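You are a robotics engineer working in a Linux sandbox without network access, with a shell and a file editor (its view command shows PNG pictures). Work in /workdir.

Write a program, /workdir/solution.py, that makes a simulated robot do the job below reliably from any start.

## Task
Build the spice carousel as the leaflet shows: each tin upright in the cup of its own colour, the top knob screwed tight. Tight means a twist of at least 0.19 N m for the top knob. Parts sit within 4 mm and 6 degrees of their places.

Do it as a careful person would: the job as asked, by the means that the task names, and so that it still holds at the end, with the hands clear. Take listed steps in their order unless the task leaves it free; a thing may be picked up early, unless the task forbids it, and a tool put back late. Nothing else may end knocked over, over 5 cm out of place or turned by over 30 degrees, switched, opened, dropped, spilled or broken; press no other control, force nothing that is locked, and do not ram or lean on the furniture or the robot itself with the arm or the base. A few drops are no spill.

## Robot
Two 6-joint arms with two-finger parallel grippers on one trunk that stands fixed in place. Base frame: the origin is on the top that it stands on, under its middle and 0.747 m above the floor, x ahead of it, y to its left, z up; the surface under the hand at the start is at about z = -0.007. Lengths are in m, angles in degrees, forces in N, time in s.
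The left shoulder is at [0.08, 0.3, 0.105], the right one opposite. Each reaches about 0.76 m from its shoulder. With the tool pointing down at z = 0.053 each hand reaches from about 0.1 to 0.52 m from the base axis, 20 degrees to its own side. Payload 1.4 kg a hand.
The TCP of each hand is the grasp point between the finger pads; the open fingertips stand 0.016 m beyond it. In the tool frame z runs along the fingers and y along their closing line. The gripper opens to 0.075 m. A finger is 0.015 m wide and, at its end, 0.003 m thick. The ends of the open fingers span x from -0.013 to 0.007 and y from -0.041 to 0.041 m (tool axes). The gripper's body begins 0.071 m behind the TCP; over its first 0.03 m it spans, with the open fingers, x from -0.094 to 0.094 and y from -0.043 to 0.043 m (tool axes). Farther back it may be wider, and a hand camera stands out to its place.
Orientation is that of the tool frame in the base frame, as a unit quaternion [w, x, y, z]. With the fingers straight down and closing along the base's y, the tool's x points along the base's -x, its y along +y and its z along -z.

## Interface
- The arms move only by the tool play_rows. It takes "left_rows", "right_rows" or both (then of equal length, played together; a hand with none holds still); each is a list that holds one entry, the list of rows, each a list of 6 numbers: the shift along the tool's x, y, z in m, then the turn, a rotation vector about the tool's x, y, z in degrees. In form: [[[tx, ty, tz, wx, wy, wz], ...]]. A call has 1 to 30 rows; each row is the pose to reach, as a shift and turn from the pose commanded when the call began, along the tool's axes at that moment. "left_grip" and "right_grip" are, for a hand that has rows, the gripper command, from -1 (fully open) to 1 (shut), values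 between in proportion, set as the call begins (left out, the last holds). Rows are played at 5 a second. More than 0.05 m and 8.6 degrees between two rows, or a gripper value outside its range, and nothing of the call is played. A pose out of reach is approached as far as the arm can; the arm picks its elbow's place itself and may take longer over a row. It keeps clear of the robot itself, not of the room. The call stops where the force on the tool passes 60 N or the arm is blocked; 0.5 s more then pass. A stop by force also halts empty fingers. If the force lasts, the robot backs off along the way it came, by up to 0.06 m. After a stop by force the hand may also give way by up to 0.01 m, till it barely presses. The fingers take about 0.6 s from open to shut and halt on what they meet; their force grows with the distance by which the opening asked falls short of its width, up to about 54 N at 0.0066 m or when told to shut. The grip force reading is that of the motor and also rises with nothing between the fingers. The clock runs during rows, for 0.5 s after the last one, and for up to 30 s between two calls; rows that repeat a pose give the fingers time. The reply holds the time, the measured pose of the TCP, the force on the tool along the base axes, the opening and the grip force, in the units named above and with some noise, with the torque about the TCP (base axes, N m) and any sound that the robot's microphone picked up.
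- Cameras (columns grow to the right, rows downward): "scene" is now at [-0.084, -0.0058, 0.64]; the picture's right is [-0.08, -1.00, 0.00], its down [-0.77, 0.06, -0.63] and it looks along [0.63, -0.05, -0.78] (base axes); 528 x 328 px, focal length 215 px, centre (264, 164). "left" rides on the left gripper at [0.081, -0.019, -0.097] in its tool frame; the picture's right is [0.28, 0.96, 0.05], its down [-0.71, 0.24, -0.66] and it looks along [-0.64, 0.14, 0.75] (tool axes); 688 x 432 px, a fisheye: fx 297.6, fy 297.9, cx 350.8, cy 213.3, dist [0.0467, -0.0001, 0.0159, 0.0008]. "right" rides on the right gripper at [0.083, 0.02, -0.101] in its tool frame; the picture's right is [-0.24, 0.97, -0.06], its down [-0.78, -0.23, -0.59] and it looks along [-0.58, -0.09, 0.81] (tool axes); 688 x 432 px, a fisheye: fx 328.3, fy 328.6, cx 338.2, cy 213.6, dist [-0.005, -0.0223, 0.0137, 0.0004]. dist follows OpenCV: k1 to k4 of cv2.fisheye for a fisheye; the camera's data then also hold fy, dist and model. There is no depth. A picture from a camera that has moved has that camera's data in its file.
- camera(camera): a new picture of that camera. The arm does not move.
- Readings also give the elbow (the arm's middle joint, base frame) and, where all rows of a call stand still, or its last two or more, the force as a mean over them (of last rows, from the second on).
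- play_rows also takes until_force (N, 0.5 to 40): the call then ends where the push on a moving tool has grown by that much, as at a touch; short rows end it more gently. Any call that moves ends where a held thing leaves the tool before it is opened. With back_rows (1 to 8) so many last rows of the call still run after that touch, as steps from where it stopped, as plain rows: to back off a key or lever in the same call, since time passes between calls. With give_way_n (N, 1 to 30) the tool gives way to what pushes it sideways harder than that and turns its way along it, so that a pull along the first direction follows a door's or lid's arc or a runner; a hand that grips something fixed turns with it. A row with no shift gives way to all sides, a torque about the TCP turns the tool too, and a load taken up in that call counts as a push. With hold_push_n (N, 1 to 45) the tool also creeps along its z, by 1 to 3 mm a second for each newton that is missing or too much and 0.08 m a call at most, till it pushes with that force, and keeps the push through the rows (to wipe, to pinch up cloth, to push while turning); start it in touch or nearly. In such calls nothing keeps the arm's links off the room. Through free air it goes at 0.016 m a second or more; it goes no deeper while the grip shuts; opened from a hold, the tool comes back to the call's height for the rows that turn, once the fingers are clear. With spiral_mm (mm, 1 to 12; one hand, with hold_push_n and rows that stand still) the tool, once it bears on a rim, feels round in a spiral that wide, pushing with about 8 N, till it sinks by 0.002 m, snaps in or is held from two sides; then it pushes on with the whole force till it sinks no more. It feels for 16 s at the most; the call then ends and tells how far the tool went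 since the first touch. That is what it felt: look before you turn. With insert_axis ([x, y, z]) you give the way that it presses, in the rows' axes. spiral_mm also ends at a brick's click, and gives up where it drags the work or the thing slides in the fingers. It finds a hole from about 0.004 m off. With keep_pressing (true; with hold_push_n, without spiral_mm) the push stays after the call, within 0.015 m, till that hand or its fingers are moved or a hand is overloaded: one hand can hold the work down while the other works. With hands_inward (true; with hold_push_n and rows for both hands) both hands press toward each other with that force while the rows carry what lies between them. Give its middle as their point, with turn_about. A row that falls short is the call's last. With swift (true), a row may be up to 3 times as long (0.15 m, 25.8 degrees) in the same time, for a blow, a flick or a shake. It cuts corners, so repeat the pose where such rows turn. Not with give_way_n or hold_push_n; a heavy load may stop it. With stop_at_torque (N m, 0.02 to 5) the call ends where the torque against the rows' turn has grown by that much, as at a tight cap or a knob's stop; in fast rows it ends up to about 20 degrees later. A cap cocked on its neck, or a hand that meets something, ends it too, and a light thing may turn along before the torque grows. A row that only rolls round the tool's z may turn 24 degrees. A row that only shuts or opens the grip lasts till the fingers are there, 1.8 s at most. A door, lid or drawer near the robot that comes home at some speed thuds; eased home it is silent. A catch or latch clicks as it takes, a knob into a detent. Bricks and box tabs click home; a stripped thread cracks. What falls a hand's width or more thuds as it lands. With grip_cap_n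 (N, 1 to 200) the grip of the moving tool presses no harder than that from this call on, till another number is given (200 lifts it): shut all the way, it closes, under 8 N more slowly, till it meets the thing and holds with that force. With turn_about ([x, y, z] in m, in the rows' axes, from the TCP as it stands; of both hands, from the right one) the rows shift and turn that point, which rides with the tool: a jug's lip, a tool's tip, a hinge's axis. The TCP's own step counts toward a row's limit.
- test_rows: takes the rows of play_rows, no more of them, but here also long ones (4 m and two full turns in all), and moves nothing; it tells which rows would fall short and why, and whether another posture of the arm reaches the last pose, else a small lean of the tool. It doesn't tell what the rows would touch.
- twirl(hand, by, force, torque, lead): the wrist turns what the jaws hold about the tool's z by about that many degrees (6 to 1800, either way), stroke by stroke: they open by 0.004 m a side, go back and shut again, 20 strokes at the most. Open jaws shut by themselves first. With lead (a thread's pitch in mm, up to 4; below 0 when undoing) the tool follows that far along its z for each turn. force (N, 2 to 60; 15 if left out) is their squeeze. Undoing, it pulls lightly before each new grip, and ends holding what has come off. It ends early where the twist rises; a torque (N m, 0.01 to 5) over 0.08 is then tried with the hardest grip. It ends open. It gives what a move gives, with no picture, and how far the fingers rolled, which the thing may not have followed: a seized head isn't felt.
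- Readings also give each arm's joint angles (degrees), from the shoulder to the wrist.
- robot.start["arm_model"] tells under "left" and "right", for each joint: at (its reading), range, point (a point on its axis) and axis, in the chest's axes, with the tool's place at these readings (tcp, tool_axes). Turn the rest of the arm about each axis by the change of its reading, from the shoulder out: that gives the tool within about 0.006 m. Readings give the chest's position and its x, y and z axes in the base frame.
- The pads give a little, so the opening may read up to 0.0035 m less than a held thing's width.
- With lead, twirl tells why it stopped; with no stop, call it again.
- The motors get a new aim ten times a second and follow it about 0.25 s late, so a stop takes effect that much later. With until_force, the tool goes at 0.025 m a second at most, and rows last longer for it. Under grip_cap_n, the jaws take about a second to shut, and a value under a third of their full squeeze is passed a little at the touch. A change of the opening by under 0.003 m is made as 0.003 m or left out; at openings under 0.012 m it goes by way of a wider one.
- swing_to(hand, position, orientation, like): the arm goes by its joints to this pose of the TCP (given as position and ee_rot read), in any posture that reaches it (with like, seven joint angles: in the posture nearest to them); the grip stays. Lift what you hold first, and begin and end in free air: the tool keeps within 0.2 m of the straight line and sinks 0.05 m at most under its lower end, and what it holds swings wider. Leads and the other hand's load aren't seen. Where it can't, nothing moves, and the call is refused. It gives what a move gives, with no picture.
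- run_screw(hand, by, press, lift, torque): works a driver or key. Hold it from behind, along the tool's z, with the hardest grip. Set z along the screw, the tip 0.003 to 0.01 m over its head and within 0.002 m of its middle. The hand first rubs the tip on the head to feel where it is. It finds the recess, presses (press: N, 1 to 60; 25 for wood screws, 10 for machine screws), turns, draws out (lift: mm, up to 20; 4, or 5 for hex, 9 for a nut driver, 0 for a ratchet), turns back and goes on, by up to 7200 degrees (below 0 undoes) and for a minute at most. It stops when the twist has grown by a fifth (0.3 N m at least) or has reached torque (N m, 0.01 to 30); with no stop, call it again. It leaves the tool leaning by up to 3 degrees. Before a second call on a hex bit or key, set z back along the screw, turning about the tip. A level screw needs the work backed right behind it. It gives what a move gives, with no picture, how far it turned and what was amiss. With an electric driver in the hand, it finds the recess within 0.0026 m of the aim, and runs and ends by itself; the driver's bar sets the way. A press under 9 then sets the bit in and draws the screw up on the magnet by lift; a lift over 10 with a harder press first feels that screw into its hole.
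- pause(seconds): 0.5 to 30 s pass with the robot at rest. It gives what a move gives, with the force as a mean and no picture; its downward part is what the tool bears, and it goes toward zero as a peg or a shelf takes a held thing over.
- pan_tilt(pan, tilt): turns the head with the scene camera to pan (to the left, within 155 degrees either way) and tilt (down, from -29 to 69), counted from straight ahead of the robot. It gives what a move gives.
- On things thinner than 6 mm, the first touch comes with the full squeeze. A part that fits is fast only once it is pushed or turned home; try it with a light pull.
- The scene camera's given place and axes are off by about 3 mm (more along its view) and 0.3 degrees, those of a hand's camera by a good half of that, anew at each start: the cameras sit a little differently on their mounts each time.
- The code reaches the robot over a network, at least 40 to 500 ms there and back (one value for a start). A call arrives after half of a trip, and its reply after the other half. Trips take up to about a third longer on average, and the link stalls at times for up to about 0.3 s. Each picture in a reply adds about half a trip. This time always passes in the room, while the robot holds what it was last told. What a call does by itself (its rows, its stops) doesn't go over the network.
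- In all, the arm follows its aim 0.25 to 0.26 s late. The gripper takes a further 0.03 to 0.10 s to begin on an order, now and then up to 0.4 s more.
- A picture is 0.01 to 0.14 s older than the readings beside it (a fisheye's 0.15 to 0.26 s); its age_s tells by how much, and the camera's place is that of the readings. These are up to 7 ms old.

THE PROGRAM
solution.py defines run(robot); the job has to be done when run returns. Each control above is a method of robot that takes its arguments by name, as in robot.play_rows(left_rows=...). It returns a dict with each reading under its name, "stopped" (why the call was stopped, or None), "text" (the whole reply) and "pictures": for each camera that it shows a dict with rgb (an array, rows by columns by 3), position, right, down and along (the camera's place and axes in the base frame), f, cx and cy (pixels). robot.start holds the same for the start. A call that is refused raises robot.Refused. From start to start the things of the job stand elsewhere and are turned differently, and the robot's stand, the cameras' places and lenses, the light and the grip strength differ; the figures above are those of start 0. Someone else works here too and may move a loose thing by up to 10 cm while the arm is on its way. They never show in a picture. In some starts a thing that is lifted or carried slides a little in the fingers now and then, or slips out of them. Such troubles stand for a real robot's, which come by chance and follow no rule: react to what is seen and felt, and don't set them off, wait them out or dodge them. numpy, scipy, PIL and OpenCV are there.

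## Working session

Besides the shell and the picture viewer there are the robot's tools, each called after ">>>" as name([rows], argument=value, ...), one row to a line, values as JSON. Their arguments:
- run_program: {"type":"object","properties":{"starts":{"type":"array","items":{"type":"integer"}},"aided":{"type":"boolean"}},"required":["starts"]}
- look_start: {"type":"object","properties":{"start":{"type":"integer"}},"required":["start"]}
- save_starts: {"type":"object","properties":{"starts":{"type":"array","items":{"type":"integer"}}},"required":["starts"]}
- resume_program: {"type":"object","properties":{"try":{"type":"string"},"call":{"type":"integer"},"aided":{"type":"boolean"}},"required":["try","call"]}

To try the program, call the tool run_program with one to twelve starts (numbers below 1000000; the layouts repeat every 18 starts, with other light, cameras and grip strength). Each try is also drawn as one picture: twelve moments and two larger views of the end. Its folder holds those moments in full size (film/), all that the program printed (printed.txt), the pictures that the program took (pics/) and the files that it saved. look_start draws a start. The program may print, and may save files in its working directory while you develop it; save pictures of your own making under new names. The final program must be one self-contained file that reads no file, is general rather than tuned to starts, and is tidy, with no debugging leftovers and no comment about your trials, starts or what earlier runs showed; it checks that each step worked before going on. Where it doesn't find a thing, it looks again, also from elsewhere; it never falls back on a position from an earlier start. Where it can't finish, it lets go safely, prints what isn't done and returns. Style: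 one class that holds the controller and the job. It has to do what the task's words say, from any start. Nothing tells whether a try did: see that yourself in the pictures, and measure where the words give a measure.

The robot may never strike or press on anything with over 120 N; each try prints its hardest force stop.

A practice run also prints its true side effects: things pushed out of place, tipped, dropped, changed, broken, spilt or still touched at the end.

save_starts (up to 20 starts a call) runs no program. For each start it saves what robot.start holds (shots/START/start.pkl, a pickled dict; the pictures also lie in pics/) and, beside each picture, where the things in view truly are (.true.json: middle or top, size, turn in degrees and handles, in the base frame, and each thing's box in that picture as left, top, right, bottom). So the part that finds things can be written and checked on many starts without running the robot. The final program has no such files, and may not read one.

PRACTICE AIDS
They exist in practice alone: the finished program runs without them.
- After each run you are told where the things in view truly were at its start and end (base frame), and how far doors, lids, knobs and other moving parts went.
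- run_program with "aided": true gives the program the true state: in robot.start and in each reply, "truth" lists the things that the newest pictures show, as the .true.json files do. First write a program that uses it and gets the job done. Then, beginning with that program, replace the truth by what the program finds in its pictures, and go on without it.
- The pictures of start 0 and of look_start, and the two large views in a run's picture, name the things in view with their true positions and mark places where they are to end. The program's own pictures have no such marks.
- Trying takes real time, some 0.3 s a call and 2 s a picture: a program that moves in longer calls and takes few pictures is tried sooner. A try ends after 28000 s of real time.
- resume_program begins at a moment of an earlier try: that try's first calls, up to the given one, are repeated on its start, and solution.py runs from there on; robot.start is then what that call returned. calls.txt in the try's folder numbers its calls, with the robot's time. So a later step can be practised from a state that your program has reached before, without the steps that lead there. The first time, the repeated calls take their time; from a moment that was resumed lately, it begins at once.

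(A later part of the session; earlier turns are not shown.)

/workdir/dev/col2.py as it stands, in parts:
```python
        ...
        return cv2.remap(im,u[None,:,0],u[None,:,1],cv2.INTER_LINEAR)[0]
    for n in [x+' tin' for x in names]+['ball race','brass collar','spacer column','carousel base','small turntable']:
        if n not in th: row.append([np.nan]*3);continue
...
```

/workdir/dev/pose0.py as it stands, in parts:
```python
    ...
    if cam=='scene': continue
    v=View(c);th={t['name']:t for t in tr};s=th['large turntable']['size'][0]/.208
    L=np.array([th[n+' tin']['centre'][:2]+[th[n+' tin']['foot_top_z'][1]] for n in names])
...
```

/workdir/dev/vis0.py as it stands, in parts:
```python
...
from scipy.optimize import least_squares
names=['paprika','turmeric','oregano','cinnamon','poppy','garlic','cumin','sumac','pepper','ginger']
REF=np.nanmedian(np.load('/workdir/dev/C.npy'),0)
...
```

View /workdir/pics/a.png

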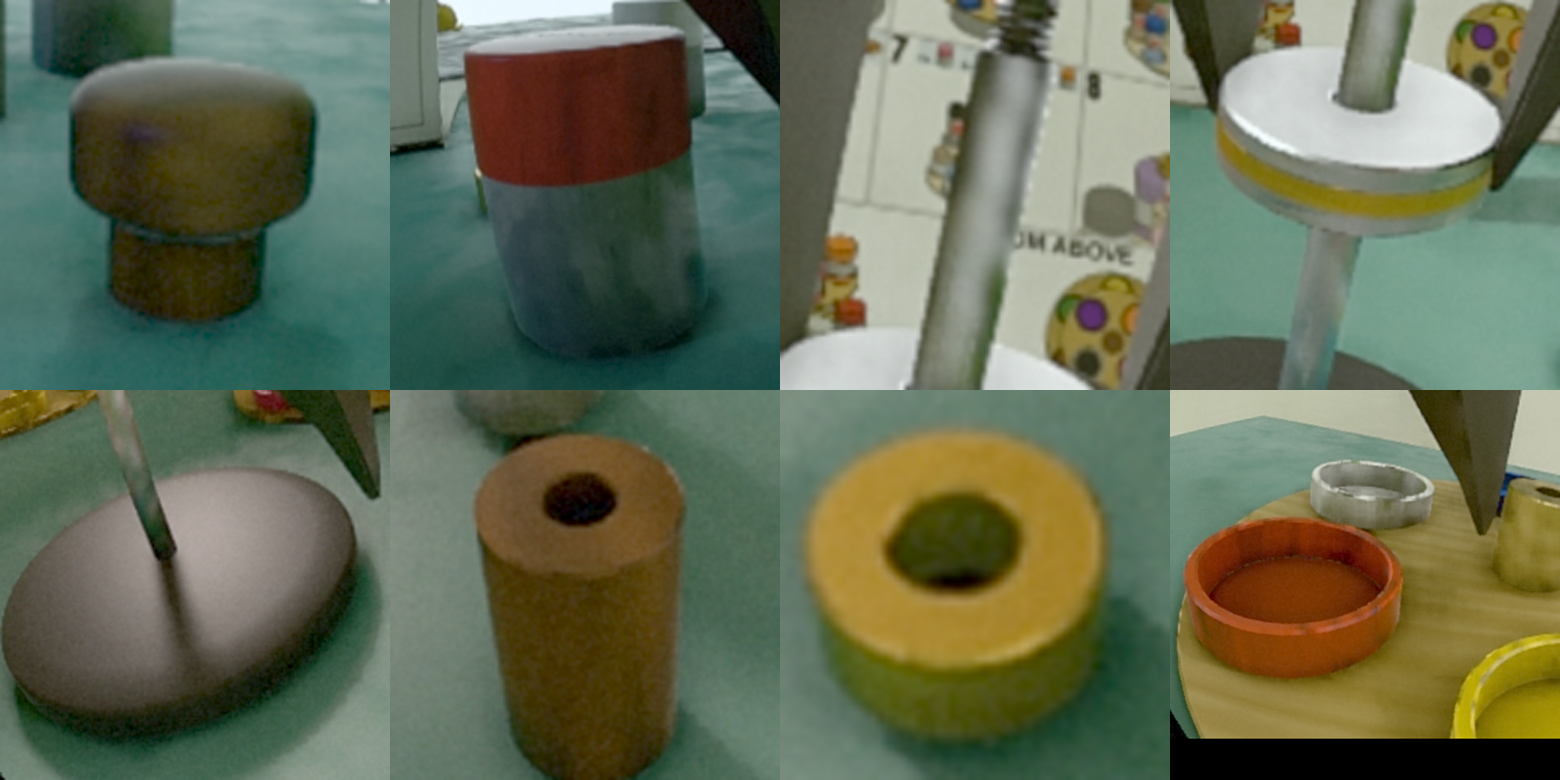

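```bash
mkdir -p /workdir/src && cd /workdir/src && cat > a_head.py <<'E'
"""Builds the spice carousel.

One Kalman filter holds the places of all parts, their common size and the errors of arms and
cameras. Every picture updates it by fitting the parts' outlines. All poses are 4 x 4 matrices in
the robot's base axes with z = 0 on the table. An "aim" is a pose of a hand, given as
(x, y, z, yaw, pitch, bank) of the point between its pads; pitch leans the fingers outward.
"""
from types import SimpleNamespace

import cv2
import numpy as np
from numpy.linalg import inv, norm
from scipy import ndimage
from scipy.optimize import linear_sum_assignment
from scipy.spatial.transform import Rotation

MM = 0.001
DEG = np.pi / 180


def shift(offset):
    offset = np.asarray(offset, float)
    pose = np.tile(np.eye(4), offset.shape[:-1] + (1, 1))
    pose[..., :3, 3] = offset
    return pose


def turn(axis, angle):
    pose = np.tile(np.eye(4), np.shape(angle) + (1, 1))
    i, j = (axis + 1) % 3, (axis + 2) % 3
    pose[..., i, i] = pose[..., j, j] = np.cos(angle)
    pose[..., j, i] = np.sin(angle)
    pose[..., i, j] = -np.sin(angle)
    return pose


def nudge(step):
    """The pose of a shift and a rotation vector."""
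    pose = shift(step[..., :3])
    pose[..., :3, :3] = Rotation.from_rotvec(step[..., 3:]).as_matrix()
    return pose


def step_of(pose):
    return np.concatenate([pose[..., :3, 3], Rotation.from_matrix(pose[..., :3, :3]).as_rotvec()], -1)


def moved(pose, points):
    return points @ np.swapaxes(pose[..., :3, :3], -1, -2) + pose[..., None, :3, 3]


def adjoint(pose):
    """Takes a small step in the axes of a pose to the same step in the outer axes."""
    axes = pose[:3, :3]
    return np.block([[axes, np.cross(pose[:3, 3], axes.T).T], [np.zeros((3, 3)), axes]])


def wrap(angle):
    return (angle + np.pi) % (2 * np.pi) - np.pi


def ring(count):
    angle = np.arange(count) * 2 * np.pi / count
    return np.c_[np.cos(angle), np.sin(angle), np.zeros(count)]


def grid(*axes):
    return np.stack(np.meshgrid(*axes, indexing="ij"), -1).reshape(-1, len(axes))


def spread(across, along, tilt, spin):
    """Standard deviations of a pose, from mm and degrees."""
    return np.array([across * MM, across * MM, along * MM, tilt * DEG, tilt * DEG, spin * DEG])


def raised(aim, height):
    return aim + np.multiply.outer(height, [0, 0, 1, 0, 0, 0])


# ---------------------------------------------------------------- the robot

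SHOULDER = np.array([0.06, 0.3, 0.105])
LINKS = [((0, 0, 0), 2), ((0.02, 0, 0), 1), ((0, 0, 0.264), 1), ((0.245, 0, 0.06), 1),
         ((0.074, 0, 0), 2), ((0, 0, 0), 0)]
TOOL = turn(1, 90 * DEG) @ shift([0.044, 0, 0.1663])
PAD = shift([0, 0, 0.008])
FULL_OPENING = 0.075


def chain(angles):
    """Poses of the six joints and of the tool, from the shoulder."""
    poses = [np.eye(4)]
    for k, (offset, axis) in enumerate(LINKS):
        poses.append(poses[-1] @ shift(offset) @ turn(axis, angles[..., k]))
    return poses[1:] + [poses[-1] @ TOOL]


def joint_angles(tool):
    """Inverse of chain; NaN where the pose is out of reach."""
    wrist = tool @ inv(TOOL)
    x, y, z = np.moveaxis(wrist[..., :3, 3], -1, 0)
    swing = np.arctan2(y, x)
    axes = turn(2, -swing) @ wrist
    dip = np.arctan2(-axes[..., 2, 0], axes[..., 0, 0])
    out, up = np.hypot(x, y) - 0.02 - 0.074 * np.cos(dip), z + 0.074 * np.sin(dip)
    span, upper, fore = np.hypot(out, up), 0.264, np.hypot(0.245, 0.06)
    with np.errstate(invalid="ignore"):
        lean = np.arctan2(out, up) - np.arccos((upper ** 2 + span ** 2 - fore ** 2) / (2 * upper * span))
    elbow = np.arctan2(0.06, 0.245) - np.arctan2(up - upper * np.cos(lean), out - upper * np.sin(lean)) - lean
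    return np.stack([swing, lean, elbow, dip - lean - elbow, np.arcsin(np.clip(axes[..., 1, 0], -1, 1)),
                     np.arctan2(-axes[..., 1, 2], axes[..., 1, 1])], -1)


def tool_pose(aim):
    return (shift(aim[..., :3]) @ turn(2, aim[..., 3]) @ turn(0, aim[..., 5])
            @ turn(1, np.pi - aim[..., 4]) @ inv(PAD))


def aim_of(tool):
    closing = tool[:3, 1]
    yaw, bank = np.arctan2(-closing[0], closing[1]), np.arcsin(closing[2])
    ahead = (turn(0, -bank) @ turn(2, -yaw) @ tool)[:3, 2]
    return np.r_[(tool @ PAD)[:3, 3], yaw, np.arctan2(ahead[0], -ahead[2]), bank]


def hand_balls(opening, camera):
    """Balls (x, y, z, radius) that fill fingers, gripper body and camera, in the tool frame."""
    balls = []
    for z in (14.5, 10, 5, -1, -8, -16, -25, -35, -46, -59):
        radius = min(1.5 + 0.16 * (14.5 - z), 12)
        far = np.interp(z, (-55, -40, 16), (-94, -55, -6))
        for x in np.linspace(far + radius, 7 - radius, 5):
            balls += [(x, side * (opening / 2 / MM + radius), z, radius) for side in (-1, 1)]
    balls += [(x, y, -87, 17) for x in (-78, -56, -34, -12) for y in (-28, 0, 28)]
    balls += [(-44, 0, z, 35) for z in (-120, -150, -180)]
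    x, y, z = camera / MM
    balls += [(x * share, y * share, -121, 9) for share in (0, 0.2, 0.4, 0.6, 0.8)]
    return np.array(balls + [(x + 9, y, z - 11, 21)]) * MM


UPPER_ARM = np.array([(0, 0, z, 0.036) for z in np.linspace(0, 0.2, 6)] + [(0, 0, 0.264, 0.056)])
FOREARM = np.array([(0.04, 0, 0.04, 0.055)] + [(x, 0, 0.06, 0.04) for x in np.linspace(0.08, 0.245, 5)])
# Camera mast, shoulders and their plates as upright cylinders (x, y, radius, height).
STAND = [(0, 0, 0.055, 0.04), (0, 0, 0.038, 0.58)] + [
    (0.06, side * y, 0.05, height) for side in (-1, 1)
    for y, height in ((0.23, 0.025), (0.3, 0.11), (0.37, 0.025))]

# ---------------------------------------------------------------- the parts

COLOURS = {
    "paprika": (134, 50, 33), "turmeric": (193, 166, 47), "oregano": (54, 103, 48),
    "cinnamon": (97, 66, 43), "poppy": (47, 89, 135), "garlic": (192, 196, 181),
    "cumin": (181, 109, 41), "sumac": (83, 58, 118), "pepper": (26, 32, 27), "ginger": (187, 122, 135),
    "base": (23, 26, 26), "ball race": (127, 126, 117), "large turntable": (150, 120, 60),
    "small turntable": (150, 120, 60), "spacer": (85, 55, 30), "collar": (140, 115, 50), "knob": (75, 52, 35)}
# Cups of each turntable, anticlockwise from above, and the radius they stand on.
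CUPS = {"large turntable": (("paprika", "turmeric", "oregano", "cinnamon", "poppy", "garlic"), 74),
        "small turntable": (("pepper", "ginger", "cumin", "sumac"), 51)}
CUP_FLOOR, CUP_RIM = 9, 20
TINS = CUPS["large turntable"][0] + CUPS["small turntable"][0]


def cup_places(turntable):
    names, radius = CUPS[turntable]
    return dict(zip(names, ring(len(names)) * radius))


def turntable_solids(name, radius, height):
    return [((0, 0), [(radius, 0), (radius, 8)]), ((0, 0), [(14, 8), (14, height), (6, height)])] + [
        (place[:2], [(26, 8), (26, CUP_RIM)]) for place in cup_places(name).values()]


# Each kind of part as turned solids: (axis, profile of (radius, height)), in mm at the nominal size.
SOLIDS = {
    "base": [((0, 0), [(75, 0), (75, 9), (68, 12), (40, 16)]), ((0, 0), [(5, 18), (5, 190)]),
             ((0, 0), [(4, 190), (4, 205)])],
    "ball race": [((0, 0), [(24, 0), (24, 12), (6, 12)])],
    "large turntable": turntable_solids("large turntable", 104, 36),
    "spacer": [((0, 0), [(15, 0), (15, 56), (6, 56)])],
    "small turntable": turntable_solids("small turntable", 80, 56),
    "collar": [((0, 0), [(12, 0), (12, 12), (6, 12)])],
    "knob": [((0, 0), [(12, 0), (12, 12)]), ((0, 0), [(12, 13), (18, 18), (18, 29), (15, 33), (9, 34)])],
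    "tin": [((0, 0), [(21.65, 0), (21.65, 34.7), (21.65, 55)])]}
E
cat > c_motion.py <<'E'

    # ------------------------------------------------------------ moving

    def read(self, reply):
        self.reply = reply
        for arm in self.arms:
            pose = shift(reply[arm.name + "_position"])
            pose[:3, :3] = Rotation.from_quat(np.roll(reply[arm.name + "_ee_rot"], -1)).as_matrix()
            arm.angles = joint_angles(inv(arm.shoulder) @ pose)
            arm.opening = reply[arm.name + "_gripper_width"]

    def root(self, arm):
        return shift([0, 0, self.state[self.LIFT]]) @ arm.shoulder @ nudge(self.state[arm.root])

    @staticmethod
    def error_terms(angles):
        """What each joint's error grows with: a constant, its angle, and the weight on it."""
        load = np.zeros_like(angles)
        bend = np.cumsum(angles[..., 1:4], -1)
        load[..., 3] = 1.3 * np.cos(bend[..., 2])
        load[..., 2] = load[..., 3] + 5 * np.cos(bend[..., 1] - 0.24)
        load[..., 1] = load[..., 2] + 8.5 * np.sin(bend[..., 0])
        return np.stack([np.ones_like(angles), angles, load], -2)

    def joint_errors(self, arm, angles):
        return (self.error_terms(angles) * self.state[arm.errors].reshape(3, 6)).sum(-2)

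    def links(self, arm, angles):
        """True poses of joints and tool at these readings."""
        root = self.root(arm)
        poses = [root @ pose for pose in chain(angles + self.joint_errors(arm, angles))]
        return poses[:6] + [poses[6] @ nudge(self.state[arm.play])]

    def tool(self, arm):
        return self.links(arm, arm.angles)[6]

    def readings_for(self, arm, aim):
        true = joint_angles(inv(self.root(arm)) @ tool_pose(aim) @ inv(nudge(self.state[arm.play])))
        return true - self.joint_errors(arm, true - self.joint_errors(arm, true))

    @staticmethod
    def leeway(arm, angles):
        """How far the joints are from their limits."""
        return np.nan_to_num(np.minimum(angles - arm.limits[0], arm.limits[1] - angles).min(-1), nan=-1)

    def take_over(self, arm):
        """Commands the pose that the arm is in, so that later rows count from a known pose."""
        arm.sent, arm.trim = arm.angles, np.zeros(6)
        arm.aim = aim_of(self.tool(arm))
        self.read(self.robot.swing_to(hand=arm.name, position=list(self.reply[arm.name + "_position"]),
                                      orientation=list(self.reply[arm.name + "_ee_rot"])))

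    def play(self, arm, path, **options):
        """Plays joint readings as rows. Tells whether they ran to their end."""
        rows = step_of(inv(chain(arm.sent)[6]) @ chain(path)[6])
        rows[:, 3:] /= DEG
        self.read(self.robot.play_rows(**{arm.name + "_rows": [rows.tolist()]}, **options))
        arm.sent = path[-1]
        if self.reply["stopped"] or "approached as far" in self.reply["text"] or "would meet" in self.reply["text"]:
            why = self.reply["stopped"] or "a pose was out of reach"
            self.take_over(arm)
            if "torque" not in why:
                raise RuntimeError(why)
            return False
        return True

    def follow(self, arm, aims, pace=1.0, **options):
        """Moves along closely spaced aims, starting and stopping softly."""
        path = np.vstack([arm.sent, self.readings_for(arm, aims) + arm.trim])
        if self.leeway(arm, path[1:]).min() < 0:
            raise RuntimeError("a pose is out of reach")
        poses = chain(path)[6]
        steps = step_of(inv(poses[:-1]) @ poses[1:])
        rows = np.maximum(norm(steps[:, :3], axis=1) / 0.03, norm(steps[:, 3:], axis=1) / (6.2 * DEG)) / pace
        rows = np.r_[0, np.cumsum(rows + 1e-6)]
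        calls = int(np.ceil(rows[-1] / 27))
        time = np.linspace(0, 1, int(np.ceil(rows[-1] / calls + 0.7)) + 1)[1:]
        eased = np.r_[np.interp(time, (0, 0.1, 0.2, 0.8, 0.9, 1), (0, 0.03, 0.12, 0.88, 0.97, 1)), 1]
        arm.aim = aims[-1]
        for call in range(calls):
            at = (call + eased) * rows[-1] / calls
            if not self.play(arm, np.stack([np.interp(at, rows, joint) for joint in path.T], 1), **options):
                return False
        return True

    def slide(self, arm, aim, pace=0.5, **options):
        """Moves in a straight line."""
        way = aim - arm.aim
        way[3] = wrap(way[3])
        return self.follow(arm, arm.aim + np.linspace(0, 1, 25)[1:, None] * way, pace, **options)

    def lag(self, arm):
        """Where the pads are, from where they should be."""
        return (self.tool(arm) @ PAD)[:3, 3] - arm.aim[:3]

    def settle(self, arm, within=0.6 * MM):
        """Trims the command until the soft joints have really brought the hand to its aim."""
        for _ in range(8):
            if norm(self.lag(arm)) < within:
                return
            arm.trim = np.clip(arm.trim + self.readings_for(arm, arm.aim) - arm.angles, -3 * DEG, 3 * DEG)
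            self.slide(arm, arm.aim)

    def set_jaws(self, arm, opening, force=200):
        grip = float(np.clip(1 - 2 * opening / FULL_OPENING, -1, 1))
        self.play(arm, arm.sent[None], grip_cap_n=force, **{arm.name + "_grip": grip})

    @staticmethod
    def polar_aim(arm, bearing, reach, height, yaw, pitch):
        """An aim as seen from the shoulder; angles in degrees, counted toward the arm's own side."""
        bearing, yaw = arm.side * bearing * DEG, arm.side * yaw * DEG
        x, y = arm.shoulder[:2, 3] + reach * np.array([np.cos(bearing), np.sin(bearing)])
        return np.array([x, y, height, bearing + yaw, pitch * DEG, 0])

    @staticmethod
    def to_polar(arm, aim):
        x, y = np.moveaxis(aim[..., :2] - arm.shoulder[:2, 3], -1, 0)
        polar = aim.copy()
        polar[..., 0], polar[..., 1] = np.arctan2(y, x), np.hypot(x, y)
        polar[..., 3] = wrap(aim[..., 3] - polar[..., 0])
        return polar

    @staticmethod
    def from_polar(arm, polar):
        aim = polar.copy()
        aim[..., 0] = arm.shoulder[0, 3] + polar[..., 1] * np.cos(polar[..., 0])
        aim[..., 1] = arm.shoulder[1, 3] + polar[..., 1] * np.sin(polar[..., 0])
        aim[..., 3] += polar[..., 0]
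        return aim
E
cat > b_init.py <<'E'


class CarouselBuilder:
    SIZE, LIFT = 0, 1  # in the state: the parts' common size; the height of the base frame over the table
    PLAY = spread(0.5, 0.5, 0.15, 0.2)  # what the model of an arm's errors leaves over

    def __init__(self, robot):
        self.robot = robot
        self.state, self.cov = np.zeros(0), np.zeros((0, 0))
        self.add_states([0.045, 0.005])
        self.state[:] = 1, 0.005
        self.head = SimpleNamespace(name="scene", lens=self.add_states(spread(3, 5, 0.3, 0.3)),
                                    play=self.add_states(self.PLAY))
        self.arms = self.left, self.right = self.new_arm("left", 1), self.new_arm("right", -1)
        self.parts = {name: SimpleNamespace(name=name, kind="tin" if name in TINS else name, pose=None, holder=None,
                                            index=self.add_states(np.zeros(6))) for name in COLOURS}
        self.base = self.parts["base"]
        self.read(robot.start)
        for arm in self.arms:
            arm.mount = inv(arm.shoulder @ chain(arm.angles)[6]) @ camera_pose(robot.start["pictures"][arm.name])
            arm.looked = arm.angles

    def add_states(self, deviations):
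        index = slice(len(self.state), len(self.state) + len(deviations))
        self.state = np.pad(self.state, (0, len(deviations)))
        self.cov = np.pad(self.cov, (0, len(deviations)))
        self.cov[index, index] = np.diag(np.square(deviations))
        return index

    def new_arm(self, name, side):
        errors = [[1, 1, 1.2, 1.5, 1.5, 2.5], [0.3, 0.4, 0.5, 0.7, 0.8, 0.5], [0, 0.05, 0.08, 0.3, 0, 0]]
        return SimpleNamespace(
            name=name, side=side, shoulder=shift(SHOULDER * [1, side, 1]),
            limits=np.array([[-145, -88, -88, -88, -88, -118], [145, 118, 85, 88, 88, 118]]) * DEG,
            root=self.add_states(spread(3, 3, 0.9, 0)), errors=self.add_states(np.ravel(errors) * DEG),
            lens=self.add_states(spread(1.5, 2, 0.2, 0.2)), play=self.add_states(self.PLAY))
E
cat > x_collect.py <<'E'

def camera_pose(picture):
    pose = shift(picture["position"])
    pose[:3, :3] = Rotation.from_matrix(np.c_[picture["right"], picture["down"], picture["along"]]).as_matrix()
    return pose
import pickle,sys,time
class Rec:
    def __init__(s,r): s.r=r; s.start=r.start; s.Refused=r.Refused; s.log=[('start',{},s.strip(r.start))]
    def strip(s,r): return {**r,'pictures':{k:{a:b for a,b in v.items() if a!='rgb'} for k,v in r.get('pictures',{}).items()}}
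    def __getattr__(s,n):
        def f(**k):
            r=getattr(s.r,n)(**k); s.log.append((n,k,s.strip(r))); return r
        return f
def run(robot):
  R=Rec(robot); s=CarouselBuilder(R); o=sys.stdout; sys.stdout=open('out.txt','w'); print(time.time())
  def go(a,aim): s.follow(a,s.from_polar(a,np.linspace(s.to_polar(a,a.aim),s.to_polar(a,aim),40)))
  try:
    for a in s.arms:
        s.take_over(a); s.slide(a,s.polar_aim(a,0,.40,.30,0,48),1); go(a,s.polar_aim(a,105,.36,.30,0,48))
    for pan in (-35,0,40): R.pan_tilt(pan=pan,tilt=58); R.camera(camera='scene')
    for a in s.arms:
        for az,y in ((45,15),(10,-15),(-35,15),(-60,-15)):
            go(a,s.polar_aim(a,az,.24,.26,y,35)); R.camera(camera=a.name)
            if a is s.left and y>0:
                L=[]
                for i in range(6):
                    L.append((s.lag(a)*1000).round(1)); a.trim=a.trim+s.readings_for(a,a.aim)-a.angles; s.slide(a,a.aim)
                print(*L); a.trim=a.trim*0
        go(a,s.polar_aim(a,105,.36,.30,0,48))
  finally:
    print(time.time()); pickle.dump(R.log,open('log.pkl','wb')); sys.stdout.close(); sys.stdout=o
E
cat a_head.py b_init.py c_motion.py x_collect.py > ../solution.py; cd ..; python -c "
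import solution as S,pickle,numpy as np
class R: start=pickle.load(open('shots/0/start.pkl','rb'))
s=S.CarouselBuilder(R)
for a in s.arms:
  print(a.angles/S.DEG,S.aim_of(s.tool(a)),a.mount[:3,3])
  for p in [(0,.4,.3,0,48),(105,.36,.3,0,48),(45,.24,.26,15,35)]:
    print(s.readings_for(a,s.polar_aim(a,*p))/S.DEG)
"
```

```text
[ -0.39736951  25.03450597 -13.99368404  80.79061805  -0.2436623
  -0.5080664 ] [ 0.3917441   0.29656775  0.11440416  0.00206348 -0.03200136 -0.00396698] [ 0.08036749 -0.01903364 -0.09650325]
[  0.           1.25380631 -17.17530155  57.92149523   0.
  -0.        ]
[ 1.05000000e+02 -7.19439019e+00 -9.25540336e+00  5.84497935e+01
 -7.12074566e-16 -5.31131967e-16]
[ 39.69640277 -21.2011195    2.94265574  74.96549171  11.48011838
 -16.8605874 ]
[  0.29843835  25.9730384  -16.31238364  81.94172536   0.35205629
   0.29351507] [ 3.96276046e-01 -2.96952010e-01  1.18403279e-01 -8.39842947e-05
 -2.79984228e-02  5.99880623e-03] [ 0.08095667  0.02121214 -0.10084777]
[  0.           1.25380631 -17.17530155  57.92149523   0.
  -0.        ]
[-1.05000000e+02 -7.19439019e+00 -9.25540336e+00  5.84497935e+01
  7.12074566e-16  5.31131967e-16]
[-39.69640277 -21.2011195    2.94265574  74.96549171 -11.48011838
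  16.8605874 ]
```

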